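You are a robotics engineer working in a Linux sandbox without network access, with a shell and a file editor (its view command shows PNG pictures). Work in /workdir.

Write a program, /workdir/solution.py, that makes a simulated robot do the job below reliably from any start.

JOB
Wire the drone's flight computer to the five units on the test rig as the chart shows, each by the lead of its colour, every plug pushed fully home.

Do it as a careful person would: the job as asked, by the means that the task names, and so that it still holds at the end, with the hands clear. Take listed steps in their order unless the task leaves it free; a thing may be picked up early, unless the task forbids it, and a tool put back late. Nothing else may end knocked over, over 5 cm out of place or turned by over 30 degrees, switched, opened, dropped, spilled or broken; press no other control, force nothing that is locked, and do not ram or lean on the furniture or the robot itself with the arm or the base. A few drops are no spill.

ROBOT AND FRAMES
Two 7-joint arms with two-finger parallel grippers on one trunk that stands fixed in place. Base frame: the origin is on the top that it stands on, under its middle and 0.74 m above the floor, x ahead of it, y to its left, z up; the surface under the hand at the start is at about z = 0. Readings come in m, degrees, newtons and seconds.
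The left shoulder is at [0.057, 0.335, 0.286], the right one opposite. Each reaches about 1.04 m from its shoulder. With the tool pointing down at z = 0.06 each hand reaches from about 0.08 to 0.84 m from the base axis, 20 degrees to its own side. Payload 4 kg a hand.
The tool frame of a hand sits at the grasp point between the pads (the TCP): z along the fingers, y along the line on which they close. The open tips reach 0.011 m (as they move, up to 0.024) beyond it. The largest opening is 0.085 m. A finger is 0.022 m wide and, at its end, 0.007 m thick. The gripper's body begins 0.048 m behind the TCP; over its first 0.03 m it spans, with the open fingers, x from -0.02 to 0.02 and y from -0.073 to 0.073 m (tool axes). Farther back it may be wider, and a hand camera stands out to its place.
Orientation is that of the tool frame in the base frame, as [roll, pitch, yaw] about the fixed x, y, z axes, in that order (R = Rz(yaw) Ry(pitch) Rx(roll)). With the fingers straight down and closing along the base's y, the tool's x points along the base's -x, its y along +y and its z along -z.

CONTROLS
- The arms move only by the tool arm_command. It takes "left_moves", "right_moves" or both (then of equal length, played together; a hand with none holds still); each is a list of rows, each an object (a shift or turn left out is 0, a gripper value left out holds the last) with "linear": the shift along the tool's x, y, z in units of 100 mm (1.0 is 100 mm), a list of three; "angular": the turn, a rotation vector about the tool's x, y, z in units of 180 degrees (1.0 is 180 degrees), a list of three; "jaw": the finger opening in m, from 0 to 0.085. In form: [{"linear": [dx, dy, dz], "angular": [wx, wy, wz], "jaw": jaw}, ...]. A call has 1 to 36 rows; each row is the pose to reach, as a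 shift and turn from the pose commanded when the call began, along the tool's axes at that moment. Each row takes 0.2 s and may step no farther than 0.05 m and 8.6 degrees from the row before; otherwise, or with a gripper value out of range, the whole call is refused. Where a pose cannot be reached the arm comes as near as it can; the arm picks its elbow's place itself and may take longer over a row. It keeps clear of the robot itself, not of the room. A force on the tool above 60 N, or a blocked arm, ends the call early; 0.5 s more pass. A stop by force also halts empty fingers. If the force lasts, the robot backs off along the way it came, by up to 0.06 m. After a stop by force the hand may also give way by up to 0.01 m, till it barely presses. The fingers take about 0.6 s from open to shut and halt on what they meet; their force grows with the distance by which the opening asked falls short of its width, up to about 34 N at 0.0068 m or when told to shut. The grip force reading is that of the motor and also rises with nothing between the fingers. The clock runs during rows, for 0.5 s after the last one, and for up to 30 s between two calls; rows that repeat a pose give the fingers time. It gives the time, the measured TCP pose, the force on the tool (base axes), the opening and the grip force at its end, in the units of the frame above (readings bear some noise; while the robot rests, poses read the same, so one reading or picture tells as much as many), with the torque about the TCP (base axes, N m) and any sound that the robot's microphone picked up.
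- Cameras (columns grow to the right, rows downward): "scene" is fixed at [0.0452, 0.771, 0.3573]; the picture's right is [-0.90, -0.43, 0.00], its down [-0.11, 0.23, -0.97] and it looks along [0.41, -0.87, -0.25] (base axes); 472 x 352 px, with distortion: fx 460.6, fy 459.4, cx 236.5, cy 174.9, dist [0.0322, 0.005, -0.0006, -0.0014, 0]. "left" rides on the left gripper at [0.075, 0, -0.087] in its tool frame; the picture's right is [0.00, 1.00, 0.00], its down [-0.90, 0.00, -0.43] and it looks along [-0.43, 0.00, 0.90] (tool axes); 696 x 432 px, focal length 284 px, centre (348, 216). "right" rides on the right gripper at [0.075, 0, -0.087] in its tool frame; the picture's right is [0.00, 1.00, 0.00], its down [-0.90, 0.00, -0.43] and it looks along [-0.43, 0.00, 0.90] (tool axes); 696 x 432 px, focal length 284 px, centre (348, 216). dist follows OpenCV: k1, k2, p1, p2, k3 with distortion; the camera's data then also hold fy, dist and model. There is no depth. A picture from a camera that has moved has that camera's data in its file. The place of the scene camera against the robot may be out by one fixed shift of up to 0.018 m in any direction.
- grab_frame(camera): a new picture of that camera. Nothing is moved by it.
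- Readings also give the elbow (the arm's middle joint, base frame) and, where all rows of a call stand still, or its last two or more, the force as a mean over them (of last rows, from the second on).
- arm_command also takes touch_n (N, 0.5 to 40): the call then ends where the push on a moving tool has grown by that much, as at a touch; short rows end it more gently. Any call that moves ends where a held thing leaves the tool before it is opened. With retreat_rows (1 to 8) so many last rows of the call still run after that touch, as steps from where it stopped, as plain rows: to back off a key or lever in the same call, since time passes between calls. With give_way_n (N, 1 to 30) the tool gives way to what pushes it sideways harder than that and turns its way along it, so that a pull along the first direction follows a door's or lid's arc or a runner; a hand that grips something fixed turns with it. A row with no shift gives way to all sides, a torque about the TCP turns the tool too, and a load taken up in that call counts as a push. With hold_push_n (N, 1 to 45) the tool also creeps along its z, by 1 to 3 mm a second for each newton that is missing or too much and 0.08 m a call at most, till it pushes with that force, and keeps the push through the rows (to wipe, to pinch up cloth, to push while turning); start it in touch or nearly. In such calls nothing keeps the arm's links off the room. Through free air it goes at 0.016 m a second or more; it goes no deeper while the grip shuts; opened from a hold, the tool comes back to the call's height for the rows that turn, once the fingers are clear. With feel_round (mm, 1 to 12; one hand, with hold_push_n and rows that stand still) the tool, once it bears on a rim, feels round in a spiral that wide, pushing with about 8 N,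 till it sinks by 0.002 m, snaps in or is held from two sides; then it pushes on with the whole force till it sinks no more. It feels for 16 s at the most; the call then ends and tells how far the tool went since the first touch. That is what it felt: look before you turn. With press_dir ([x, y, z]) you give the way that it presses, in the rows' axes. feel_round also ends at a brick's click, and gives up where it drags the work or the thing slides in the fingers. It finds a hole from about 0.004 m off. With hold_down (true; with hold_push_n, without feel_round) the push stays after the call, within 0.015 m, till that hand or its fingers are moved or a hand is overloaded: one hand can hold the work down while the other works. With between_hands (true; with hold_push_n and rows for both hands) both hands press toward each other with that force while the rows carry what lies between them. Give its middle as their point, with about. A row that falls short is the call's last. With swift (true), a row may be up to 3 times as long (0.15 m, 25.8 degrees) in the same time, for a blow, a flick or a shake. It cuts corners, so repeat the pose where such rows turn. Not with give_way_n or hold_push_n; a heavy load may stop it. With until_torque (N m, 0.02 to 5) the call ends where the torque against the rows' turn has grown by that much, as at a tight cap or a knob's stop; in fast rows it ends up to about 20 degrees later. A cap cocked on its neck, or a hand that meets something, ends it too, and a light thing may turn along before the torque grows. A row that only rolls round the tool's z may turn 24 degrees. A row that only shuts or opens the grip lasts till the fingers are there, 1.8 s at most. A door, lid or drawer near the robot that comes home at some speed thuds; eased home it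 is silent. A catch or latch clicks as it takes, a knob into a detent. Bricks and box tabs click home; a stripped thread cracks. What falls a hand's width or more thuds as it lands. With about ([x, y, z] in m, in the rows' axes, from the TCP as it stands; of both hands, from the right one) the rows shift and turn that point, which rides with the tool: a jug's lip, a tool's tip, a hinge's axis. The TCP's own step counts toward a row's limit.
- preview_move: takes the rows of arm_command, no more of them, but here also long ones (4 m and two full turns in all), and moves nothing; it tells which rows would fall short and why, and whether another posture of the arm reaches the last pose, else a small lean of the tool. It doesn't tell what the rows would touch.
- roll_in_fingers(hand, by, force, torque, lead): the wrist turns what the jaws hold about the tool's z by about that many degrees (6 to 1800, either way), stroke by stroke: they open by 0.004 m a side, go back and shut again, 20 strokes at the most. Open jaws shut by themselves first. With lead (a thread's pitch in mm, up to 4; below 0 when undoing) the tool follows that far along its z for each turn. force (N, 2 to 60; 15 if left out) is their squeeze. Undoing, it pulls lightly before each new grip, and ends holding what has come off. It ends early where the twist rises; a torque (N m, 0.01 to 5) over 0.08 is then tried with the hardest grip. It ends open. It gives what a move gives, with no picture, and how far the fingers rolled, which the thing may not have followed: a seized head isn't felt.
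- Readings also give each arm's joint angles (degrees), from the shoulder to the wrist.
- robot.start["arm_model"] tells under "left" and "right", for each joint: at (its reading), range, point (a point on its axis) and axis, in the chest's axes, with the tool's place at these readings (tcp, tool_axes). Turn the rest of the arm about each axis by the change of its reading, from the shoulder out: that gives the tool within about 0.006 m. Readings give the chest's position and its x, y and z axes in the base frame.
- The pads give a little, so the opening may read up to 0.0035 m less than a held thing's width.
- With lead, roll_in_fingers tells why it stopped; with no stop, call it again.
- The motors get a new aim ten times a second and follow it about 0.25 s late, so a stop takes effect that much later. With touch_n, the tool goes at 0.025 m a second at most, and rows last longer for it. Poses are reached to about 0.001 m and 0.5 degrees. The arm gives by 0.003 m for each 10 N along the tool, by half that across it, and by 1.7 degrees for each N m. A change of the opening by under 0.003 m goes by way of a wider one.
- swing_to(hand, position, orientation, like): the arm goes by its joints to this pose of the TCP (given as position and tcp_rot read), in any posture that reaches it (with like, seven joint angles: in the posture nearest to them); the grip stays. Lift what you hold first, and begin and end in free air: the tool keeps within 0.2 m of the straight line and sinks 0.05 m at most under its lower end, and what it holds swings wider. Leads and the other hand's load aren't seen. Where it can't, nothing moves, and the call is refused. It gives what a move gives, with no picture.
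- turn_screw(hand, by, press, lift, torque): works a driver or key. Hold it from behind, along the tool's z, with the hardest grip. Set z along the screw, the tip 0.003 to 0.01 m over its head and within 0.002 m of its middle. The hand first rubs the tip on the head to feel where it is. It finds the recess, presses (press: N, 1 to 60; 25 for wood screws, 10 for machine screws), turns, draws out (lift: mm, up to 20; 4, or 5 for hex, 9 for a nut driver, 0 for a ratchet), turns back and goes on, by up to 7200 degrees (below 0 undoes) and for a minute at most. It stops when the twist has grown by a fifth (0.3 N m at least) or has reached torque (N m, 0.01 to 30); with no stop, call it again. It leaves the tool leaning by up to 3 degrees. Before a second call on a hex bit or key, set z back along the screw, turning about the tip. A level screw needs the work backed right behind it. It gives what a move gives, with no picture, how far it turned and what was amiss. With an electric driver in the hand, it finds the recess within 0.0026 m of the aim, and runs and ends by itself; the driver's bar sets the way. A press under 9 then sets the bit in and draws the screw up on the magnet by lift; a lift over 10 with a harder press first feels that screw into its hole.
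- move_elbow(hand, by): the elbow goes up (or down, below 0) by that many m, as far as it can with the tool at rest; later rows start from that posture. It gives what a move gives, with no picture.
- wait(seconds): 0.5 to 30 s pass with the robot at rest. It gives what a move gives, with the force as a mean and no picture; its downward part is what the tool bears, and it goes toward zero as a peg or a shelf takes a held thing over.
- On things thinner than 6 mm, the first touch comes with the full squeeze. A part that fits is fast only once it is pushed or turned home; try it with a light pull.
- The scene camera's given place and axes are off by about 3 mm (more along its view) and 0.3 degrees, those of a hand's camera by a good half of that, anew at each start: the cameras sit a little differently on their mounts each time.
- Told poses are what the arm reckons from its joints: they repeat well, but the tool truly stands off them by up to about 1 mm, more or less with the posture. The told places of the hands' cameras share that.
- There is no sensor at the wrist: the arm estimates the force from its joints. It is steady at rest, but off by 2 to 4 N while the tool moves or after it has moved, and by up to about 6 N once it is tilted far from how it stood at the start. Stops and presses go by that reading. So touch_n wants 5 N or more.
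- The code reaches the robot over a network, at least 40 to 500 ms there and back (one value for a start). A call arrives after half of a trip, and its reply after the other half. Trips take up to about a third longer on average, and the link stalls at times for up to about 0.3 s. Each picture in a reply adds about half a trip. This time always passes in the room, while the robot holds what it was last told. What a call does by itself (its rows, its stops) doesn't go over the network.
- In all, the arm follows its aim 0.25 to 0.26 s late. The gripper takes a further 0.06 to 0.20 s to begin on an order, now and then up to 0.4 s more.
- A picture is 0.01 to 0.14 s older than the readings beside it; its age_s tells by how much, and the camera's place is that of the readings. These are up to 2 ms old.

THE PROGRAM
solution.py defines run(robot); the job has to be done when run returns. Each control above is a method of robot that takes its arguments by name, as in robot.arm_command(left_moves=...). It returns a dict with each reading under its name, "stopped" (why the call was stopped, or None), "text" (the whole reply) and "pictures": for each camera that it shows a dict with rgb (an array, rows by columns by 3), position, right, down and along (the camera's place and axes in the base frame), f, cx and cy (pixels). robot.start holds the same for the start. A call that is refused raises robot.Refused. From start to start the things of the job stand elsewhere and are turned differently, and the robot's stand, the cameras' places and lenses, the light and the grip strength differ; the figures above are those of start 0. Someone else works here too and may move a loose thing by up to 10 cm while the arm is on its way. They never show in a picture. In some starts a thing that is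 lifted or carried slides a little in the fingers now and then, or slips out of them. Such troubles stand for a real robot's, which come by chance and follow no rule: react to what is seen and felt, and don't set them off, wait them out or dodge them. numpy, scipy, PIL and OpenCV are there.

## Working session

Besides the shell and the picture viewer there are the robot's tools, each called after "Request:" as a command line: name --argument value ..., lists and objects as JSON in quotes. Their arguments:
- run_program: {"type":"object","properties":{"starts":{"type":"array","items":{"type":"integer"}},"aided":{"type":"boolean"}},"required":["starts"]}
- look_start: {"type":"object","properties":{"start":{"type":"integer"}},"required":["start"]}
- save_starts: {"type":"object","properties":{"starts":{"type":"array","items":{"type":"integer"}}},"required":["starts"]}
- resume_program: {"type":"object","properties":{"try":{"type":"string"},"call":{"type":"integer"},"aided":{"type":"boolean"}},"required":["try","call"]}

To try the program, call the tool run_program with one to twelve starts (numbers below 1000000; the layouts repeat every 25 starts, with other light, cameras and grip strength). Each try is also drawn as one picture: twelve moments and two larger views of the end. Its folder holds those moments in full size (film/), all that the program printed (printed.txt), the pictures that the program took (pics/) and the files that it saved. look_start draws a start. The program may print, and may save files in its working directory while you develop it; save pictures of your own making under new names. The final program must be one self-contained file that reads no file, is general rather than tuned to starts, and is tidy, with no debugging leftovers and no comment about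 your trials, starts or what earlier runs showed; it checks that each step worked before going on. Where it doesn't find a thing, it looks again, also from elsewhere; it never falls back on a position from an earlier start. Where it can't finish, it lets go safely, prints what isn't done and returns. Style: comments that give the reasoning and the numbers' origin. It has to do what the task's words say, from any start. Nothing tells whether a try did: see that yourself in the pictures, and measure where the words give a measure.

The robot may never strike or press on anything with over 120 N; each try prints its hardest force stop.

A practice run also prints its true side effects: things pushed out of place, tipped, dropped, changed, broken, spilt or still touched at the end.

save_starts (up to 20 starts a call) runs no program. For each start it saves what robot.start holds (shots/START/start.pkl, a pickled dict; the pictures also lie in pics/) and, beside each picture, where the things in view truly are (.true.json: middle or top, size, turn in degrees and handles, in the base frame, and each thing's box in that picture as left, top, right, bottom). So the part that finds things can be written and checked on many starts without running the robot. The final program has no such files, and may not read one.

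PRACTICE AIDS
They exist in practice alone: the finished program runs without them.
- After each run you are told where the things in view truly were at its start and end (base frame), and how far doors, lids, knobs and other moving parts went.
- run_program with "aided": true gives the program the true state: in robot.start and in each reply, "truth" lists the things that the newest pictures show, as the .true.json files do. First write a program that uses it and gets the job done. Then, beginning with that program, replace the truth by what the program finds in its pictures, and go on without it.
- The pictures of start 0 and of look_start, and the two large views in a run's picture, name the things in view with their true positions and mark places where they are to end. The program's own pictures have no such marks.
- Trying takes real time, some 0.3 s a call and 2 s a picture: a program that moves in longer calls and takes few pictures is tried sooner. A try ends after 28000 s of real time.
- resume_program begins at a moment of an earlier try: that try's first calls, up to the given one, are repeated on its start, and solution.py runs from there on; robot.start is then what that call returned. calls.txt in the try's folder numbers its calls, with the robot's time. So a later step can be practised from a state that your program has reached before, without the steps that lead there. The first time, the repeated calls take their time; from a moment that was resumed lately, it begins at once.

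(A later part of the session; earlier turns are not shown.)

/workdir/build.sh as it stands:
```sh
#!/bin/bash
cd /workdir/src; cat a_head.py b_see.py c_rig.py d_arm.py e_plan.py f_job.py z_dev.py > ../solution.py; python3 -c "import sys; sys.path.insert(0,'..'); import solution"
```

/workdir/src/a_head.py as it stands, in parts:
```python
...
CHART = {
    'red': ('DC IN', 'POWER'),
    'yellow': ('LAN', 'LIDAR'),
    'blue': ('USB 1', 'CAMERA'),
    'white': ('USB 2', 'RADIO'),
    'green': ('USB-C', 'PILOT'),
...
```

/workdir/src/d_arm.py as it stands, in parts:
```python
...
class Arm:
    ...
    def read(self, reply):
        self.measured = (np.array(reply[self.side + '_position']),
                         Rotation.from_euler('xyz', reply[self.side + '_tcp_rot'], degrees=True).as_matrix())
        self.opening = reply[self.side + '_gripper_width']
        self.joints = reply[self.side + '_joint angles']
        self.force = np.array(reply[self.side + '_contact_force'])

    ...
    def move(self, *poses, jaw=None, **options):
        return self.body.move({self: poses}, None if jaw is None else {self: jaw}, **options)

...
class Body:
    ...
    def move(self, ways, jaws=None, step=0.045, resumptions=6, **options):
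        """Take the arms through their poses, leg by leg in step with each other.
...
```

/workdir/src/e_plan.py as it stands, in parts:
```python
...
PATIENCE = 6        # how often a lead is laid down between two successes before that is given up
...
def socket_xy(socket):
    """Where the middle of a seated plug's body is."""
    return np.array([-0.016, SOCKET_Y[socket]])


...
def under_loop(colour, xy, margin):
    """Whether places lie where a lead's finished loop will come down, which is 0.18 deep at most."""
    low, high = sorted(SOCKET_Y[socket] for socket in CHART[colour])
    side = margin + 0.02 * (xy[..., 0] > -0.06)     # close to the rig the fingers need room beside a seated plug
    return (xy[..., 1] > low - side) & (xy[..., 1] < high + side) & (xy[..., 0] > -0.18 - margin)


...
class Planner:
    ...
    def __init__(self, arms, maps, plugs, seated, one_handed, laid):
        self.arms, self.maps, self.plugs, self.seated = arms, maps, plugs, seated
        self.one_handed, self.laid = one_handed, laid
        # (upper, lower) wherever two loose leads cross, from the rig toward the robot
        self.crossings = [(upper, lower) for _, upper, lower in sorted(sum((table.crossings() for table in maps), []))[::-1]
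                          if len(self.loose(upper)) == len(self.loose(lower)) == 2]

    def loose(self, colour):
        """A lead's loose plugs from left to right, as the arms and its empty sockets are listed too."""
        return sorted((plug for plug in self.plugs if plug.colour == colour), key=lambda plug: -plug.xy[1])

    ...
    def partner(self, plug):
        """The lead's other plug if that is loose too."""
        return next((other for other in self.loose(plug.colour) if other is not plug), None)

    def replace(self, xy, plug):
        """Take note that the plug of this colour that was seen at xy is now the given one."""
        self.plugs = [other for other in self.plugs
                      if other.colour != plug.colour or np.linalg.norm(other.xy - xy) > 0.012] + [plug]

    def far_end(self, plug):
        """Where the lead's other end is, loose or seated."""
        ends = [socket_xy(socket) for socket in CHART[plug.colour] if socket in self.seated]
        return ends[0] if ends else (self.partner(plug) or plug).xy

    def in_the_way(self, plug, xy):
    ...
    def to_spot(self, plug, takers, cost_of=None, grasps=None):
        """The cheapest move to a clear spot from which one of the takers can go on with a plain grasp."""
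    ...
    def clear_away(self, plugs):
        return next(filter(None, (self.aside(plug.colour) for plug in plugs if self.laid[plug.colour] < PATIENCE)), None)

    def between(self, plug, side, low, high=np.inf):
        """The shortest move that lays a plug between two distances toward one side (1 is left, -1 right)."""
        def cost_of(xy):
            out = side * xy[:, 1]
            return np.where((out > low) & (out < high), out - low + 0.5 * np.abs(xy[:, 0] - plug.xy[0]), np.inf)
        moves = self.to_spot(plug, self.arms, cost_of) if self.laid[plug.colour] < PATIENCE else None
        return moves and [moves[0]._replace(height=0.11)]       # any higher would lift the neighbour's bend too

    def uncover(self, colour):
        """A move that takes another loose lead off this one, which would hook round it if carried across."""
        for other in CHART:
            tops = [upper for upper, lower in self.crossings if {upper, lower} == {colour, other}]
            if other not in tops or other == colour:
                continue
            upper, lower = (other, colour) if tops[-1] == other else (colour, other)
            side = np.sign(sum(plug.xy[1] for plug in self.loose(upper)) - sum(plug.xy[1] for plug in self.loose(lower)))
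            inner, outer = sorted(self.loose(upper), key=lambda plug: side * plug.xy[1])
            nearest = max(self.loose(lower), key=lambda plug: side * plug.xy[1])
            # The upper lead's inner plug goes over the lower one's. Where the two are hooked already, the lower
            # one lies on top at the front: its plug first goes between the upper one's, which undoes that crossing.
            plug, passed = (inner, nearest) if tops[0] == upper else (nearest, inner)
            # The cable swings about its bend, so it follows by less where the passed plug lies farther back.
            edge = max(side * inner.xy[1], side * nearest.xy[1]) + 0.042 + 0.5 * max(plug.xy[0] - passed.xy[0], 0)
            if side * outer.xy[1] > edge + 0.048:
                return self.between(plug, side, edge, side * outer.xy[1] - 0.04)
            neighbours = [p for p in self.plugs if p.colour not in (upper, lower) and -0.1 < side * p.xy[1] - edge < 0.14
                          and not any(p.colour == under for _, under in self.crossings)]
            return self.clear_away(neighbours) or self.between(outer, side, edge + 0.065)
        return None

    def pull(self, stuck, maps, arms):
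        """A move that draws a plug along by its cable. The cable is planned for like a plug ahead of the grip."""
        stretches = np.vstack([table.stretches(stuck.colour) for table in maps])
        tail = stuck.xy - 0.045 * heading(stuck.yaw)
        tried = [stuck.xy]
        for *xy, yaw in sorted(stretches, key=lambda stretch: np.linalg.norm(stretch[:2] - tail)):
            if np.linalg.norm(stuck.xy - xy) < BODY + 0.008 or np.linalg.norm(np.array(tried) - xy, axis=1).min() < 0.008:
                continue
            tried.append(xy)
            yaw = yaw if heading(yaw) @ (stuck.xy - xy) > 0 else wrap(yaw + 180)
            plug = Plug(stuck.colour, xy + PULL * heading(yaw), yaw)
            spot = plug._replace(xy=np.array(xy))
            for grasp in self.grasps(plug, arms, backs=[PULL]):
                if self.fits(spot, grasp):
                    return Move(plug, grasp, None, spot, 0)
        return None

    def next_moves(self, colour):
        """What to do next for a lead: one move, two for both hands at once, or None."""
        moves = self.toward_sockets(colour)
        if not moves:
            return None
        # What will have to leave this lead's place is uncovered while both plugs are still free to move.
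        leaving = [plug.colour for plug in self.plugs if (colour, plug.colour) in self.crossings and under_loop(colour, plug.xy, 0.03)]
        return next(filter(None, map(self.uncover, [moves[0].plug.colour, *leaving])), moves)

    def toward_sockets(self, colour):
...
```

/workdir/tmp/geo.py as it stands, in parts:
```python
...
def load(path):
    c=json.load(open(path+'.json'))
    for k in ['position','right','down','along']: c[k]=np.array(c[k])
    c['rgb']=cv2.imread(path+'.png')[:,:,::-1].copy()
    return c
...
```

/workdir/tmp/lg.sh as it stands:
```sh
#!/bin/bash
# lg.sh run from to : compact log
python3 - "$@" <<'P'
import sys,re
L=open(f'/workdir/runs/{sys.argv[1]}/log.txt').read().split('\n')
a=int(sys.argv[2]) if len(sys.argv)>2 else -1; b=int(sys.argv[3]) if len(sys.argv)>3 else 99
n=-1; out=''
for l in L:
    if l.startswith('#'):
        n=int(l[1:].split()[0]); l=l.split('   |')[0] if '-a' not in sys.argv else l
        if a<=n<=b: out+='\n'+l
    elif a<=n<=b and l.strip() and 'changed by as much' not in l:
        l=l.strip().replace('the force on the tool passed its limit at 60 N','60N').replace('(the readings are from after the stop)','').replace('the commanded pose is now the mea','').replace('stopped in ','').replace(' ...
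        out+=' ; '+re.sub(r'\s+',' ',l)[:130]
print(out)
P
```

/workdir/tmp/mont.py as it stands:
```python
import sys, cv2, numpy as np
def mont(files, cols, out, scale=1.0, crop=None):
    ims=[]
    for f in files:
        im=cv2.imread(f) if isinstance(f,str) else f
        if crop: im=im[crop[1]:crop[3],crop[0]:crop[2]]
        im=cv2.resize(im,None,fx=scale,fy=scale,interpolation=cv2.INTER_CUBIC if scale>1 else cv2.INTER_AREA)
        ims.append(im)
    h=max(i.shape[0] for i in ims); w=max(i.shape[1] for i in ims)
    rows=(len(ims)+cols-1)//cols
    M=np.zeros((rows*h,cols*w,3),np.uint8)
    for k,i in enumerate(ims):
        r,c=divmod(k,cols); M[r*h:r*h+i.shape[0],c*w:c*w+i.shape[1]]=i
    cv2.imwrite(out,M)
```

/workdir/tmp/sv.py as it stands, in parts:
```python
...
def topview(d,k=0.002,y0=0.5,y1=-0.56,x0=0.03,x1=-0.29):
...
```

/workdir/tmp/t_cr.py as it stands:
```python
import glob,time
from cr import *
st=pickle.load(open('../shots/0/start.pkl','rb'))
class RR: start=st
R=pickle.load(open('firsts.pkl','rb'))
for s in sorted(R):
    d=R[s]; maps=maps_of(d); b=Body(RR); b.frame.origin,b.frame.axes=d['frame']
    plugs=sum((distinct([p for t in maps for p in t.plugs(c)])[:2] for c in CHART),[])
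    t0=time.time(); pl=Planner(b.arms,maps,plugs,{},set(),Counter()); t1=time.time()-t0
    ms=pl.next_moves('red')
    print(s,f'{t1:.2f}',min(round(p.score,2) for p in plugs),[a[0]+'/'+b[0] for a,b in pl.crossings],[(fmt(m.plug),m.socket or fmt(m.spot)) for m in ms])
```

```bash
cd /workdir; for r in 019_start146 019_start148 019_start158 019_start129; do echo == $r; tmp/lg.sh $r 0 30 | sed -E 's/ ; (close|grip|J|socket|! c[0-9]+ the (left|right):|push 0 [0-9.]+ True)[^;]*//g; s/; (close|grip|J|socket|! c[0-9]+ the (left|right):|push 0 [0-9.]+ True)[^;]*//g; s/\|[0-9]+//g; s/\[0 0 0.005\]//g' | cut -c1-230; done; cd tmp; python3 sv.py 019_start129 "list(range(0,8))+[-1]" "y0=0.2,y1=-0.56,k=0.0015"
```

```text
== 019_start146

#0 t=15 c9 w(-82,-279,-24) -> w(-80,-344,0) r h0.11 r/w,r/w,w/r,w/r
#1 t=36 c24 r(-66,-180,15) -> r(-65,-274,-20) r h0.11 r/w,r/w,w/r,w/r
#2 t=57 c39 w(-77,-345,-34) -> w(-80,-393,-20) r h0.11 w/r,w/r
#3 t=78 c54 w(-43,-235,4) -> w(-50,-330,0) r h0.11 w/r,w/r
#4 t=99 c69 r(-74,-123,17) -> DC IN r h0.095 b/w
#5 t=126 c88 w(-78,-391,-27E) -> w(-80,-463,-20) r h0.095 
#6 t=144 c100 w(-46,-329,3) -> w(-80,-400,0) r h0.095 
#7 t=162 c112 r(-63,-269,-43) -> POWER r h0.095 
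#8 t=186 c128 y(-120,12,-23) -> LIDAR r h0.2 + y(-102,65,-23) -> LAN l h0.2 
#9 t=244 c161 b(-105,143,4) -> USB 1 l h0.095 
#10 t=268 c177 g(-104,310,10) -> g(-80,398,20) l h0.095 
#11 t=285 c189 g(-92,255,-10) -> g(-80,335,0) l h0.095 
#12 t=303 c201 b(-105,199,37) -> CAMERA l h0.095 
#13 t=325 c217 w(-79,-400,-6) -> w(-50,-204,20) r h0.095 
#14 t=344 c229 w(-81,-457,-43E) -> USB 2 r h0.2 + w(-58,-204,23) -> RADIO l h0.2 
#15 t=393 c260 g(-82,336,5) -> g(-50,209,0) l h0.095 
#16 t=411 c272 g(-81,397,32) -> USB-C l h0.2 + g(-51,209,-5) -> PILOT r h0.2 
#17 t=460 c303 none  ; press LAN 0.0152 0.4 [-1. -1. -0.] ; press USB-C 0.014 0.3 [-2. 1. -0.] ; press USB 1 0.0172 0.9 [-2. 1. -0.] ; press RADIO 0.0172 0.7 [-1. 0. -0.] ; press CAMERA 0.0172 0.5 [-2. 2. 0.] ; press POWER 0.012 -
#18 t=561 c368 none 
== 019_start148

#0 t=16 c9 r(-82,-119,-19) -> r(-80,-190,-20) r h0.11 y/r,y/r,y/r,y/r,r/y,r/y,r/y,r/y
#1 t=41 c24 y(-40,-17,9) -> y(-50,-120,-20) r h0.11 y/r,y/r,y/r,y/r,r/y,r/y,r/y,r/y
#2 t=65 c39 w(-72,-321,-30) -> w(-80,-463,-20) r h0.095 r/y,r/y,r/y,r/y
#3 t=90 c54 w(-40,-277,9) -> w(-80,-400,-20) r h0.095 r/y,r/y,r/y,r/y
#4 t=115 c69 r(-82,-187,-28) -> r(-80,-225,-20) r h0.11 r/y,r/y,r/y,r/y
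#5 t=138 c84 r(-52,-67,6) -> r(-50,-169,0) r h0.11 r/y,r/y,r/y,r/y
#6 t=160 c99 r(-80,-223,-23) -> POWER r h0.095 
#7 t=187 c115 y(-51,-117,-17) -> y(-65,-22,0) r h0.095 
#8 t=207 c127 r(-47,-173,33) -> DC IN r h0.095 
#9 t=233 c143 y(-65,-22,2) -> LIDAR r h0.2 + y(-50,32,5) -> LAN l h0.2 
#10 t=291 c174 b(-126,69,-8) -> USB 1 l h0.095 
#11 t=317 c190 g(-174,292,34) -> g(-95,398,20) l[0 -12 0.005] h0.095 
#12 t=336 c202 g(-135,244,-22) -> g(-80,335,0) l h0.095 
#13 t=355 c214 b(-83,138,28) -> CAMERA l h0.095 
#14 t=381 c230 w(-80,-398,-21E) -> w(-50,-204,20) r h0.095 
#15 t=401 c242 w(-86,-451,-46E) -> USB 2 r h0.2 + w(-52,-204,21) -> RADIO l h0.2 
#16 t=458 c273 g(-80,333,4) -> g(-50,209,0) l h0.095 
#17 t=478 c285 g(-90,395,35) -> USB-C l h0.2 + g(-53,207,-3) -> PILOT r h0.2 
#18 t=531 c316 none  ; press LAN 0.0147 0.8 [-3. 1. 1.] ; press USB-C 0.014 -0.4 [-3. 0. 0.] ; press USB 1 0.0173 0.8 [-2. -0. -1.] ; press RADIO 0.0173 1.5 [-4. 0. 2.] ; press CAMERA 0.0173 0.4 [-3. 0. 2.] ; press POWER 0.012 -0.
#19 t=640 c381 none 
== 019_start158

#0 t=10 c8 y(-108,-12,35) -> y(-65,34,40) r h0.095 r/w
#1 t=33 c23 y(-74,-58,28) -> y(-80,-22,20) r h0.095 r/w
#2 t=56 c38 r(-119,-142,22) -> r(-140,-36,0) r h0.11 r/w
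#3 t=80 c53 r(-95,-195,7) -> r(-95,-99,0) r h0.11 r/y,r/y,r/y,r/y,r/y,r/y,r/w
#4 t=104 c68 r(-141,-41,28) -> DC IN r h0.2 r/y,r/y,r/y,r/y,r/y,r/y; crowded 88
#5 t=134 c87 w(-198,-273,-9) -> w(-110,-463,-40) r[0 -12 0.005] h0.095 
#6 t=156 c99 w(-182,-194,55) -> w(-95,-400,-20) r[0 -12 0.005] h0.095 
#7 t=176 c111 r(-78,-108,-1) -> POWER r h0.095 
#8 t=203 c127 y(-81,-28,24) -> LIDAR r h0.2 + y(-83,27,16) -> LAN l h0.2 
#9 t=256 c158 b(-52,89,24) -> USB 1 l h0.095 
#10 t=283 c174 g(-113,279,-18) -> g(-80,398,20) l h0.095 
#11 t=303 c186 g(-129,226,-31) -> g(-80,335,0) l h0.095 
#12 t=321 c198 b(-75,140,22) -> CAMERA l h0.095 
#13 t=346 c214 w(-93,-398,-21E) -> w(-50,-204,20) r h0.095 
#14 t=365 c226 w(-108,-453,-50E) -> USB 2 r h0.2 + w(-53,-204,19) -> RADIO l h0.2 ; push 0 7.9 False; push 12 9.8 True
#15 t=432 c261 g(-81,340,5) -> g(-50,216,0) l h0.095 
#16 t=452 c273 g(-80,404,32) -> USB-C l h0.2 + g(-52,221,-4) -> PILOT r h0.2 
#17 t=505 c304 none  ; press LAN 0.0147 0.6 [-1. -1. -1.] ; press USB-C 0.0141 0.3 [ 1. -0. -1.] ; press USB 1 0.0168 0.1 [ 1. -1. -0.] ; press RADIO 0.0172 0.7 [-1. -1. -1.] ; press CAMERA 0.0168 -0.1 [ 0. -0. -2.] ; press POWER 
#18 t=612 c369 none 
== 019_start129

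#0 t=30 c10 r(-107,-116,2) -> r(-230,-36,0) r h0.11 r/w,r/w
#1 t=53 c25 r(-104,-171,-1) -> r(-110,-106,0) r h0.11 r/w,r/w
#2 t=75 c40 r(-218,-26,57) -> r(-200,97,0) r h0.11 r/w,r/w,r/w,r/w,r/w
#3 t=99 c55 r(-118,-97,-19) -> DC IN r h0.095 
#4 t=125 c71 w(-39,-206,-1) -> w(-80,-463,-40) r h0.095 
#5 t=144 c83 w(-36,-159,47) -> w(-65,-400,-40) r[-10 12 0.005] h0.095 
#6 t=165 c95 r(-240,110,58) -> POWER r h0.2 
#7 t=192 c111 y(-70,-16,4) -> LIDAR r h0.2 + y(-81,41,-12) -> LAN l h0.2 
#8 t=245 c144 b(-40,155,1) -> USB 1 l h0.095 
#9 t=267 c160 g(-114,349,-3) -> g(-95,398,0) l h0.095 
#10 t=282 c172 g(-119,293,-13) -> g(-80,335,0) l h0.095 
#11 t=299 c184 b(-43,210,19) -> CAMERA l h0.095 
#12 t=321 c200 w(-65,-402,-40) -> w(-50,-197,20) r h0.095 
#13 t=340 c212 w(-84,-451,-47E) -> USB 2 r h0.2 + w(-53,-196,19) -> RADIO l h0.2 ; push 0 10.4 False; push 12 11.8 True
#14 t=402 c247 g(-97,401,6) -> USB-C l h0.2 + g(-82,337,3) -> PILOT r h0.2 
#15 t=455 c280 none  ; press LAN 0.0147 0.5 [-1. -0. -1.] ; press USB-C 0.014 0.6 [-1. -1. -0.] ; press USB 1 0.0168 -0.5 [-1. -1. -0.] ; press RADIO 0.0168 0.5 [-0. -2. 0.] ; press CAMERA 0.0173 0.1 [-2. -1. -0.] ; press POWER 0.
#16 t=556 c345 none 
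```

View /workdir/tmp/m1.png

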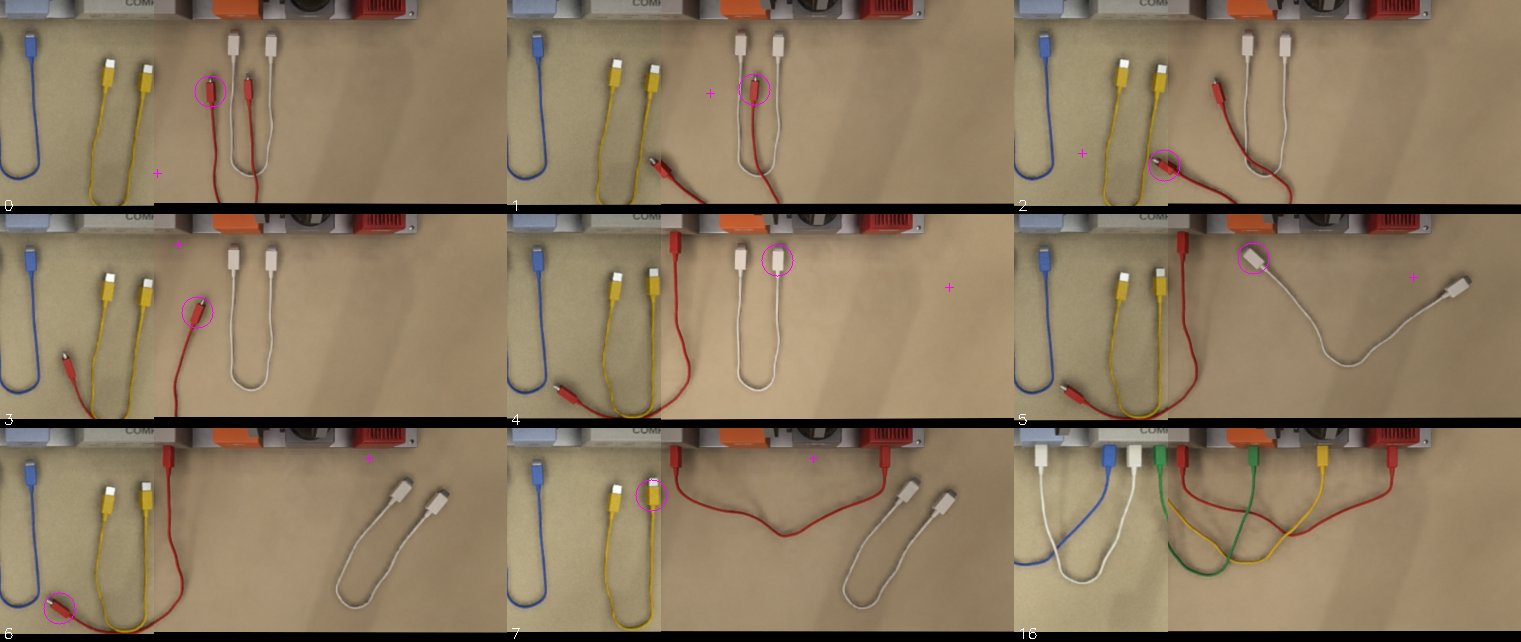

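```bash
cd /workdir; python3 - <<'P'
def sub(f,a,b):
    s=open('src/'+f).read(); assert s.count(a)==1,(f,a,s.count(a)); open('src/'+f,'w').write(s.replace(a,b))
sub('e_plan.py','''        # (upper, lower) wherever two loose leads cross, from the rig toward the robot
        self.crossings = [(upper, lower) for _, upper, lower in sorted(sum((table.crossings() for table in maps), []))[::-1]
                          if len(self.loose(upper)) == len(self.loose(lower)) == 2]
''','''        self.crossings = self.tangles()
''')
sub('e_plan.py','''    def far_end(self, plug):
        """Where the lead's other end is, loose or seated."""
        ends = [socket_xy(socket) for socket in CHART[plug.colour] if socket in self.seated]
        return ends[0] if ends else (self.partner(plug) or plug).xy
''','''    def ends(self, colour):
        """Where a lead's plugs are, seated or loose."""
        return [socket_xy(socket) for socket in CHART[colour] if socket in self.seated] + [plug.xy for plug in self.loose(colour)]

    def far_end(self, plug):
        return next((xy for xy in self.ends(plug.colour) if xy is not plug.xy), plug.xy)

    def tangles(self):
        """(upper, lower) wherever unfinished leads cross, from the rig toward the robot."""
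        seen = [table.crossings() for table in self.maps]
        crossings = [(upper, lower) for _, upper, lower in sorted(sum(seen, []), reverse=True)
                     if self.loose(upper) and self.loose(lower)]
        # A bend that merely laps over a neighbour, in and out again, slides off when that is lifted.
        laps = {pair for found in seen for pair, count in Counter(crossing[1:] for crossing in found).items() if count == 2}
        return [pair for pair in crossings if pair not in laps or pair[::-1] in crossings]
''')
s=open('src/e_plan.py').read()
i=s.index('    def between('); j=s.index('    def pull(')
s=s[:i]+'''    def between(self, plug, side, low, high=np.inf):
        """The shortest move that lays a plug between two distances toward one side (1 is left, -1 right)."""
        def cost_of(xy):
            out = side * xy[:, 1]
            allowed = (out > low) & (out < high) & (xy[:, 0] > min(plug.xy[0], -0.14) - 0.02)
            return np.where(allowed, out - low + np.abs(xy[:, 0] - plug.xy[0]), np.inf)
        moves = self.to_spot(plug, self.arms, cost_of) if self.laid[plug.colour] < PATIENCE else None
        return moves and [moves[0]._replace(height=0.11)]       # any higher would lift the neighbour's bend too

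    def uncover(self, colour):
        """A move that takes another lead off this one, which would hook round it if carried across."""
        for other in CHART:
            tops = [upper for upper, lower in self.crossings if {upper, lower} == {colour, other}]
            if other == colour or other not in tops:
                continue
            upper, lower = (other, colour) if tops[-1] == other else (colour, other)
            side = 1 if np.mean(self.ends(upper), 0)[1] > np.mean(self.ends(lower), 0)[1] else -1
            inner = min(self.loose(upper), key=lambda plug: side * plug.xy[1])
            nearest = max(self.loose(lower), key=lambda plug: side * plug.xy[1])
            outer, limit = self.partner(inner), side * self.far_end(inner)[1]
            if limit <= side * inner.xy[1]:
                continue
            # The upper lead's inner plug goes over the lower one's. Where the two are hooked already, the lower
            # one lies on top at the front: its plug first goes between the upper one's, which undoes that crossing.
            plug, passed = (inner, nearest) if tops[0] == upper else (nearest, inner)
            # The cable swings about its bend, so it follows by less where the passed plug lies farther back.
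            edge = max(side * inner.xy[1], side * nearest.xy[1]) + 0.042 + 0.5 * max(plug.xy[0] - passed.xy[0], 0)
            if outer is None or limit > edge + 0.045:
                return self.between(plug, side, edge, limit - 0.036 if outer else np.inf)
            neighbours = [p for p in self.plugs if p.colour not in (upper, lower) and -0.1 < side * p.xy[1] - edge < 0.14
                          and not any(p.colour == under for _, under in self.crossings)]
            return self.clear_away(neighbours) or self.between(outer, side, edge + 0.055)
        return None

'''+s[j:]
open('src/e_plan.py','w').write(s)
sub('e_plan.py','''        if not moves:
            return None
        # What will have to leave this lead's place is uncovered while both plugs are still free to move.
        leaving = [plug.colour for plug in self.plugs if (colour, plug.colour) in self.crossings and under_loop(colour, plug.xy, 0.03)]
        return next(filter(None, map(self.uncover, [moves[0].plug.colour, *leaving])), moves)
''','''        return moves and (self.uncover(moves[0].plug.colour) or moves)
''')
P
./build.sh; cd tmp; python3 t_cr.py | grep -E "/|^(3|11) "
```

```text
0 0.03 0.89 ['b/g'] [('y(-45,-7,8|91)', 'y(-65,34,20|100)')]
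2 0.03 0.85 ['r/y'] [('r(-194,-71,3|94)', 'DC IN')]
3 0.03 0.81 [] [('r(-37,-168,-34|97)', 'DC IN')]
4 0.03 0.88 ['r/w'] [('r(-107,-116,6|94)', 'DC IN')]
6 0.03 0.78 ['y/b'] [('r(-41,-161,-2|93)', 'DC IN')]
7 0.03 0.85 ['r/y'] [('w(-86,-292,9|86)', 'w(-80,-463,-20|100)')]
11 0.02 0.87 [] [('r(-61,-126,-28|96)', 'DC IN')]
13 0.03 0.8 ['b/y'] [('r(-111,-138,24|95)', 'DC IN')]
16 0.03 0.86 ['y/r', 'y/r'] [('y(-92,-35,10|91)', 'y(-80,34,0|100)')]
18 0.04 0.84 ['r/y', 'r/y'] [('w(-97,-264,14|85)', 'w(-80,-463,-20|100)')]
21 0.03 0.84 ['r/w', 'w/r'] [('w(-83,-279,-24|84)', 'w(-80,-330,0|100)')]
23 0.04 0.82 ['y/r', 'y/r', 'r/y', 'r/y'] [('r(-82,-120,-20|98)', 'r(-80,-176,0|100)')]
24 0.03 0.86 ['y/r', 'y/r', 'r/y', 'r/y'] [('w(-72,-283,4|86)', 'w(-80,-463,-20|100)')]
```

Request:
run_program --starts '[154,183,174,168,157,166]'

```text
start 154: the program ran to its end; ended at 497 s after 315 calls; force stops 0; side effects: none; picture: runs/020_start154/film.png
truly, at the start (base frame, m): blue lead middle [0.292, 0.114, 0.003]; blue plug middle [0.404, 0.15, 0.005], turned -86.0 degrees; blue plug middle [0.408, 0.094, 0.005], turned -86.0 degrees; white lead middle [0.297, -0.236, 0.003]; white plug middle [0.412, -0.211, 0.005], turned -91.0 degrees; white plug middle [0.41, -0.267, 0.005], turned -91.0 degrees; green lead middle [0.217, 0.268, 0.002]; green plug middle [0.333, 0.286, 0.005], turned -95.0 degrees; green plug middle [0.327, 0.23, 0.005], turned -95.0 degrees; yellow lead middle [0.248, -0.032, 0.003]; yellow plug middle [0.367, -0.02, 0.007], turned -98.0 degrees; yellow plug middle [0.359, -0.075, 0.007], turned -98.0 degrees; red lead middle [0.23, -0.211, 0.004]; red plug middle [0.342, -0.176, 0.006], turned -87.0 degrees; red plug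 middle [0.346, -0.232, 0.006], turned -87.0 degrees; wiring chart middle [0.655, -0.081, 0.133], turned -91.0 degrees
truly, at the end (base frame, m): blue lead middle [0.335, 0.12, 0.02]; blue plug middle [0.434, 0.23, 0.037], turned -90.0 degrees; blue plug middle [0.434, 0.008, 0.037], turned -91.0 degrees; white lead middle [0.324, 0.037, 0.02]; white plug middle [0.434, 0.1, 0.037], turned -90.0 degrees; white plug middle [0.434, -0.026, 0.036], turned -90.0 degrees; green lead middle [0.328, -0.144, 0.019]; green plug middle [0.433, -0.061, 0.036], turned -88.0 degrees; green plug middle [0.434, -0.225, 0.036], turned -90.0 degrees; yellow lead middle [0.337, -0.207, 0.019]; yellow plug middle [0.437, -0.094, 0.037], turned -90.0 degrees; yellow plug middle [0.437, -0.32, 0.036], turned -90.0 degrees; red lead middle [0.353, -0.271, 0.02]; red plug middle [0.434, -0.128, 0.036], turned -90.0 degrees; red plug middle [0.434, -0.415, 0.036], turned -90.0 degrees; stapler arm middle [0.641, 0.53, 0.041], turned to -0.0 degrees (shut 0.0, open 9.0)
truly, parts that move: stapler arm turns from 0 (shut) to 9 (open) degrees: -0 at the start, -0 to -0 on the way, -0 at the end
cycles 14 t 497.4

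start 183: the program ran to its end; ended at 653 s after 368 calls; force stops 0; side effects: none; picture: runs/020_start183/film.png
truly, at the start (base frame, m): blue lead middle [0.286, 0.053, 0.003]; blue plug middle [0.378, 0.126, 0.005], turned -65.0 degrees; blue plug middle [0.402, 0.075, 0.005], turned -65.0 degrees; white lead middle [0.143, -0.239, 0.003]; white plug middle [0.26, -0.228, 0.005], turned -99.0 degrees; white plug middle [0.251, -0.284, 0.005], turned -99.0 degrees; green lead middle [0.224, 0.274, 0.002]; green plug middle [0.34, 0.265, 0.005], turned -109.0 degrees; green plug middle [0.322, 0.212, 0.005], turned -109.0 degrees; yellow lead middle [0.265, -0.112, 0.003]; yellow plug middle [0.343, -0.022, 0.007], turned -54.0 degrees; yellow plug middle [0.376, -0.067, 0.007], turned -54.0 degrees; red lead middle [0.235, -0.221, 0.004]; red plug middle [0.329, -0.153, 0.006], turned -67.0 degrees; red plug middle [0.351, -0.205, 0.006], turned -67.0 degrees; wiring chart middle [0.657, 0.04, 0.133], turned -88.0 degrees
truly, at the end (base frame, m): blue lead middle [0.335, 0.17, 0.02]; blue plug middle [0.434, 0.28, 0.037], turned -90.0 degrees; blue plug middle [0.434, 0.058, 0.036], turned -91.0 degrees; white lead middle [0.324, 0.087, 0.02]; white plug middle [0.434, 0.15, 0.037], turned -90.0 degrees; white plug middle [0.434, 0.024, 0.036], turned -90.0 degrees; green lead middle [0.328, -0.092, 0.02]; green plug middle [0.434, -0.01, 0.037], turned -90.0 degrees; green plug middle [0.434, -0.175, 0.036], turned -90.0 degrees; yellow lead middle [0.336, -0.157, 0.019]; yellow plug middle [0.437, -0.044, 0.037], turned -90.0 degrees; yellow plug middle [0.437, -0.27, 0.036], turned -90.0 degrees; red lead middle [0.354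, -0.226, 0.018]; red plug middle [0.434, -0.078, 0.035], turned -90.0 degrees; red plug middle [0.434, -0.365, 0.037], turned -90.0 degrees; stapler arm middle [0.641, 0.58, 0.041], turned to -0.0 degrees (shut 0.0, open 9.0)
truly, parts that move: stapler arm turns from 0 (shut) to 9 (open) degrees: -0 at the start, -0 to -0 on the way, -0 at the end
cycles 19 t 653.3

start 174: the program ran to its end; ended at 639 s after 390 calls; force stops 0; side effects: none; picture: runs/020_start174/film.png
truly, at the start (base frame, m): blue lead middle [0.309, 0.059, 0.003]; blue plug middle [0.427, 0.052, 0.005], turned -107.0 degrees; blue plug middle [0.411, -0.002, 0.005], turned -107.0 degrees; white lead middle [0.263, -0.373, 0.003]; white plug middle [0.375, -0.337, 0.005], turned -86.0 degrees; white plug middle [0.379, -0.393, 0.005], turned -86.0 degrees; green lead middle [0.259, 0.267, 0.002]; green plug middle [0.369, 0.228, 0.005], turned -124.0 degrees; green plug middle [0.338, 0.181, 0.005], turned -124.0 degrees; yellow lead middle [0.265, -0.141, 0.004]; yellow plug middle [0.385, -0.115, 0.007], turned -91.0 degrees; yellow plug middle [0.377, -0.168, 0.007], turned -89.0 degrees; red lead middle [0.276, -0.213, 0.004]; red plug middle [0.39, -0.23, 0.006], turned -111.0 degrees; red plug middle [0.374, -0.283, 0.006], turned -112.0 degrees; wiring chart middle [0.649, -0.118, 0.133], turned -90.0 degrees
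truly, at the end (base frame, m): blue lead middle [0.335, 0.069, 0.02]; blue plug middle [0.434, 0.18, 0.037], turned -90.0 degrees; blue plug middle [0.434, -0.042, 0.036], turned -90.0 degrees; white lead middle [0.323, -0.011, 0.018]; white plug middle [0.434, 0.05, 0.036], turned -90.0 degrees; white plug middle [0.434, -0.076, 0.035], turned -90.0 degrees; green lead middle [0.328, -0.193, 0.019]; green plug middle [0.434, -0.11, 0.036], turned -89.0 degrees; green plug middle [0.434, -0.275, 0.036], turned -90.0 degrees; yellow lead middle [0.359, -0.259, 0.023]; yellow plug middle [0.437, -0.37, 0.036], turned -90.0 degrees; yellow plug middle [0.437, -0.144, 0.037], turned -90.0 degrees; red lead middle [0.352, -0.323, 0.017]; red plug middle [0.434, -0.178, 0.035], turned -90.0 degrees; red plug middle [0.434, -0.465, 0.036], turned -90.0 degrees; stapler arm middle [0.641, 0.48, 0.041], turned to -0.0 degrees (shut 0.0, open 9.0)
truly, parts that move: stapler arm turns from 0 (shut) to 9 (open) degrees: -0 at the start, -0 to -0 on the way, -0 at the end
cycles 19 t 639.1

start 168: the program ran to its end; ended at 629 s after 355 calls; force stops 0; side effects: none; picture: runs/020_start168/film.png
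truly, at the start (base frame, m): blue lead middle [0.222, 0.168, 0.003]; blue plug middle [0.34, 0.158, 0.005], turned -109.0 degrees; blue plug middle [0.322, 0.105, 0.005], turned -109.0 degrees; white lead middle [0.235, -0.271, 0.003]; white plug middle [0.341, -0.219, 0.005], turned -78.0 degrees; white plug middle [0.352, -0.274, 0.005], turned -78.0 degrees; green lead middle [0.221, 0.275, 0.002]; green plug middle [0.336, 0.297, 0.005], turned -93.0 degrees; green plug middle [0.332, 0.241, 0.005], turned -93.0 degrees; yellow lead middle [0.302, -0.006, 0.003]; yellow plug middle [0.421, -0.005, 0.007], turned -103.0 degrees; yellow plug middle [0.409, -0.059, 0.007], turned -103.0 degrees; red lead middle [0.172, -0.01, 0.004]; red plug middle [0.29, -0.018, 0.007], turned -107.0 degrees; red plug middle [0.272, -0.071, 0.006], turned -108.0 degrees; wiring chart middle [0.667, -0.046, 0.133], turned -90.0 degrees
truly, at the end (base frame, m): blue lead middle [0.334, 0.17, 0.019]; blue plug middle [0.434, 0.28, 0.036], turned -90.0 degrees; blue plug middle [0.434, 0.058, 0.036], turned -91.0 degrees; white lead middle [0.324, 0.089, 0.019]; white plug middle [0.434, 0.15, 0.036], turned -90.0 degrees; white plug middle [0.434, 0.024, 0.036], turned -90.0 degrees; green lead middle [0.328, -0.093, 0.02]; green plug middle [0.434, -0.01, 0.036], turned -90.0 degrees; green plug middle [0.434, -0.175, 0.037], turned -90.0 degrees; yellow lead middle [0.336, -0.158, 0.019]; yellow plug middle [0.437, -0.044, 0.037], turned -90.0 degrees; yellow plug middle [0.437, -0.27, 0.036], turned -90.0 degrees; red lead middle [0.353, -0.221, 0.02]; red plug middle [0.434, -0.078, 0.037], turned -90.0 degrees; red plug middle [0.434, -0.365, 0.037], turned -90.0 degrees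; stapler arm middle [0.641, 0.58, 0.041], turned to -0.0 degrees (shut 0.0, open 9.0)
truly, parts that move: stapler arm turns from 0 (shut) to 9 (open) degrees: -0 at the start, -0 to -0 on the way, -0 at the end
cycles 17 t 629.1

start 157: the program ran to its end; ended at 580 s after 357 calls; force stops 0; side effects: none; picture: runs/020_start157/film.png
truly, at the start (base frame, m): blue lead middle [0.264, 0.119, 0.003]; blue plug middle [0.381, 0.12, 0.005], turned -103.0 degrees; blue plug middle [0.369, 0.065, 0.005], turned -103.0 degrees; white lead middle [0.247, -0.291, 0.003]; white plug middle [0.356, -0.245, 0.005], turned -81.0 degrees; white plug middle [0.364, -0.301, 0.005], turned -81.0 degrees; green lead middle [0.321, 0.273, 0.002]; green plug middle [0.393, 0.364, 0.005], turned -53.0 degrees; green plug middle [0.427, 0.32, 0.005], turned -53.0 degrees; yellow lead middle [0.274, -0.127, 0.003]; yellow plug middle [0.357, -0.043, 0.007], turned -63.0 degrees; yellow plug middle [0.39, -0.089, 0.007], turned -57.0 degrees; red lead middle [0.194, -0.187, 0.004]; red plug middle [0.294, -0.132, 0.006], turned -76.0 degrees; red plug middle [0.31, -0.169, 0.006], turned -65.0 degrees; wiring chart middle [0.655, -0.057, 0.133], turned -90.0 degrees
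truly, at the end (base frame, m): blue lead middle [0.335, 0.169, 0.021]; blue plug middle [0.434, 0.28, 0.037], turned -90.0 degrees; blue plug middle [0.434, 0.058, 0.036], turned -90.0 degrees; white lead middle [0.324, 0.088, 0.019]; white plug middle [0.434, 0.15, 0.036], turned -90.0 degrees; white plug middle [0.434, 0.024, 0.036], turned -90.0 degrees; green lead middle [0.328, -0.093, 0.02]; green plug middle [0.434, -0.01, 0.037], turned -89.0 degrees; green plug middle [0.434, -0.175, 0.036], turned -90.0 degrees; yellow lead middle [0.336, -0.156, 0.019]; yellow plug middle [0.437, -0.044, 0.036], turned -90.0 degrees; yellow plug middle [0.437, -0.27, 0.036], turned -90.0 degrees; red lead middle [0.353, -0.221, 0.02]; red plug middle [0.434, -0.078, 0.037], turned -90.0 degrees; red plug middle [0.434, -0.365, 0.036], turned -90.0 degrees; stapler arm middle [0.641, 0.58, 0.041], turned to -0.0 degrees (shut 0.0, open 9.0)
truly, parts that move: stapler arm turns from 0 (shut) to 9 (open) degrees: -0 at the start, -0 to -0 on the way, -0 at the end
cycles 17 t 580.2

start 166: the program ran to its end; ended at 609 s after 376 calls; force stops 0; side effects: none; picture: runs/020_start166/film.png
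truly, at the start (base frame, m): blue lead middle [0.173, 0.062, 0.003]; blue plug middle [0.283, 0.02, 0.005], turned -125.0 degrees; blue plug middle [0.251, -0.026, 0.005], turned -125.0 degrees; white lead middle [0.237, -0.274, 0.003]; white plug middle [0.354, -0.289, 0.005], turned -111.0 degrees; white plug middle [0.334, -0.341, 0.005], turned -111.0 degrees; green lead middle [0.184, 0.194, 0.002]; green plug middle [0.289, 0.244, 0.005], turned -79.0 degrees; green plug middle [0.3, 0.189, 0.005], turned -79.0 degrees; yellow lead middle [0.198, -0.181, 0.004]; yellow plug middle [0.309, -0.144, 0.007], turned -84.0 degrees; yellow plug middle [0.316, -0.2, 0.007], turned -84.0 degrees; red lead middle [0.125, -0.124, 0.003]; red plug middle [0.24, -0.103, 0.006], turned -93.0 degrees; red plug middle [0.237, -0.159, 0.006], turned -93.0 degrees; wiring chart middle [0.602, -0.101, 0.133], turned -89.0 degrees
truly, at the end (base frame, m): blue lead middle [0.285, 0.069, 0.02]; blue plug middle [0.384, 0.18, 0.037], turned -90.0 degrees; blue plug middle [0.384, -0.042, 0.037], turned -90.0 degrees; white lead middle [0.274, -0.013, 0.02]; white plug middle [0.384, 0.05, 0.037], turned -90.0 degrees; white plug middle [0.384, -0.077, 0.036], turned -89.0 degrees; green lead middle [0.278, -0.193, 0.02]; green plug middle [0.384, -0.11, 0.036], turned -90.0 degrees; green plug middle [0.384, -0.275, 0.036], turned -90.0 degrees; yellow lead middle [0.285, -0.256, 0.019]; yellow plug middle [0.387, -0.144, 0.036], turned -89.0 degrees; yellow plug middle [0.387, -0.37, 0.036], turned -90.0 degrees; red lead middle [0.311, -0.323, 0.027]; red plug middle [0.384, -0.465, 0.037], turned -90.0 degrees; red plug middle [0.384, -0.178, 0.037], turned -90.0 degrees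; stapler arm middle [0.591, 0.48, 0.041], turned to -0.0 degrees (shut 0.0, open 9.0)
truly, parts that move: stapler arm turns from 0 (shut) to 9 (open) degrees: -0 at the start, -0 to -0 on the way, -0 at the end
cycles 19 t 608.7
```

```bash
cd /workdir; cat > tmp/sh.sh <<'E'
#!/bin/bash
# short log: sh.sh run from to
cd /workdir; echo "== $1"; tmp/lg.sh $1 ${2:-0} ${3:-99} | sed -E 's/; (close \[[a-z]|grip|J |socket|press|! c[0-9]+ the (left|right):|push 0 [0-9.]+ True)[^;]*//g; s/\|[0-9]+//g; s/\[0 0 0.005\]//g; s/ t=[0-9]+//; s/ h0.095//g; s/(.\/.)(,\1)+/\1/g' | cut -c1-${W:-200} | tail -n +2
E
chmod +x tmp/sh.sh; tmp/sh.sh 020_start154 0 5; tmp/sh.sh 020_start183 0 10; tmp/sh.sh 020_start174 0 11;  tmp/sh.sh 020_start168 0 8; tmp/sh.sh 020_start157 0 8; tmp/sh.sh 020_start166 0 10; cd tmp; python3 - <<'P'
from sv import *
ims=[]
for r in (154,183,174,168,157,166):
    D=[d for d in pickle.load(open(f'../runs/020_start{r}/rec.pkl','rb')) if d['tag']=='plan']
    im=topview(D[-1],k=0.0014,y0=0.33,y1=-0.41,x1=-0.22); cv2.putText(im,str(r),(3,im.shape[0]-4),0,0.5,(255,255,255)); ims.append(im)
mont(ims,3,'m1.png')
P
```

```text
== 020_start154
#0 c10 r(-107,-116,2) -> DC IN r r/w 
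#1 c29 r(-94,-175,-27) -> r(-110,-106,-20) r h0.11 r/w 
#2 c44 w(-38,-207,-3) -> w(-80,-463,-40) r  
#3 c56 w(-35,-160,47) -> w(-65,-400,-40) r[-10 12 0.005]  
#4 c68 r(-108,-113,-25) -> POWER r  
#5 c84 y(-89,-12,-12) -> LIDAR r h0.2 + y(-82,43,-12) -> LAN l h0.2  
== 020_start183
#0 c8 y(-107,-11,34) -> y(-80,181,20) r h0.2 r/w 
#1 c23 y(-69,-46,-36) -> y(-50,-8,-20) r r/w 
#2 c38 r(-119,-142,23) -> DC IN r r/w 
#3 c57 r(-92,-200,1) -> r(-155,-22,0) r h0.11 r/w 
#4 c72 w(-200,-275,-10) -> w(-110,-463,-40) r[0 -24 0.005]  
#5 c84 w(-180,-175,60) -> w(-80,-400,0) r[0 -12 0.005]  
#6 c96 r(-118,-37,22) -> POWER r h0.2  ; crowded 61 ; landed on something [-0.0001 -0.0007 0.0078 0.0005 0.3 -0.1 ]
#7 c103 r(-116,-37,23) -> POWER r h0.2  ; draw out r(-116,-37,23) r(-115,-29,30) r(-110,-38,20) 
#8 c113 r(-127,-69,8) -> POWER r  
#9 c129 y(-48,-12,-18) -> LIDAR r h0.2 + y(-78,177,34) -> LAN l h0.2  
#10 c160 b(-45,83,24) -> USB 1 l  
== 020_start174
#0 c10 w(-72,-284,5) -> w(-80,-463,-20) r y/r,r/y 
#1 c25 w(-73,-230,29) -> w(-80,-400,-20) r[-10 0 0.005] y/r,r/y 
#2 c40 r(-77,-173,-20) -> r(-80,-218,0) r h0.11 y/r,r/y 
#3 c55 y(-76,-58,10) -> y(-80,-162,-20) r h0.11 y/r,r/y 
#4 c70 r(-58,-119,-15) -> DC IN r r/y 
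#5 c89 y(-63,-4,12) -> y(-80,34,20) r r/y 
#6 c104 y(-82,-164,-19) -> y(-50,-8,20) r r/y 
#7 c119 r(-82,-219,-45) -> POWER r y/r,r/y 
#8 c138 y(-76,-38,66) -> LIDAR r[-10 0 0.005] h0.2 + y(-111,-9,66) -> LAN l h0.2  ; crowded 14 ; one hand after all
#9 c154 y(-124,-44,52) -> LIDAR r  
#10 c170 y(-89,-59,65) -> LAN l  
#11 c186 b(-35,110,-17) -> USB 1 r  
== 020_start168
#0 c8 w(-98,-263,13) -> w(-80,-463,-20) r r/y 
#1 c23 w(-107,-212,39) -> w(-65,-400,0) r r/y 
#2 c38 r(-178,-61,-15) -> r(-185,-148,-20) r h0.11 r/y 
#3 c53 y(-32,1,-10) -> y(-80,34,0) r  
#4 c65 y(-44,-48,-9) -> y(-80,-22,20) r h0.2  
#5 c77 r(-167,-24,1) -> DC IN r h0.2  ; crowded 117 
#6 c93 r(-172,-152,-86) -> POWER r r/y 
#7 c112 y(-65,-15,35) -> LIDAR r h0.2 + y(-55,31,21) -> LAN l h0.2  
#8 c143 b(-131,111,-20) -> USB 1 l  
== 020_start157
#0 c8 w(-85,-292,9) -> w(-80,-463,-20) r r/y 
#1 c23 w(-92,-237,34) -> w(-80,-400,0) r r/y 
#2 c38 r(-141,-159,28) -> POWER r r/y 
#3 c57 r(-154,-123,64) -> r(-155,-190,20) r h0.11 r/y ; crowded 93 
#4 c72 y(-95,-32,26) -> y(-125,34,-20) r h0.2  
#5 c84 y(-82,-66,-12) -> y(-110,-22,0) r  
#6 c96 r(-129,-191,60) -> DC IN l  
#7 c112 y(-114,-25,-1) -> LIDAR r h0.2 + y(-114,34,6) -> LAN l h0.2  
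#8 c145 b(-83,72,-14) -> USB 1 l  
== 020_start166
#0 c10 y(-92,-33,10) -> y(-80,34,0) r h0.2 y/r 
#1 c25 y(-82,-84,-17) -> y(-80,-22,0) r h0.2  
#2 c37 y(-78,33,8) -> y(-50,188,20) r h0.11 y/r 
#3 c52 y(-73,-25,-8) -> y(-65,90,40) r h0.11 y/r 
#4 c67 r(-163,-48,0) -> r(-95,-29,0) r[0 -12 0.005]  
#5 c79 r(-98,-32,9) -> DC IN r  
#6 c95 w(-65,-231,-19) -> w(-80,-463,-40) r  
#7 c107 w(-39,-185,38) -> w(-80,-400,-40) r[-10 0 0.005]  
#8 c119 r(-136,30,60) -> POWER r  
#9 c135 y(-58,90,23) -> LIDAR r h0.2 + y(-50,185,30) -> LAN l h0.2  
#10 c166 b(-146,80,-35) -> USB 1 r  
```

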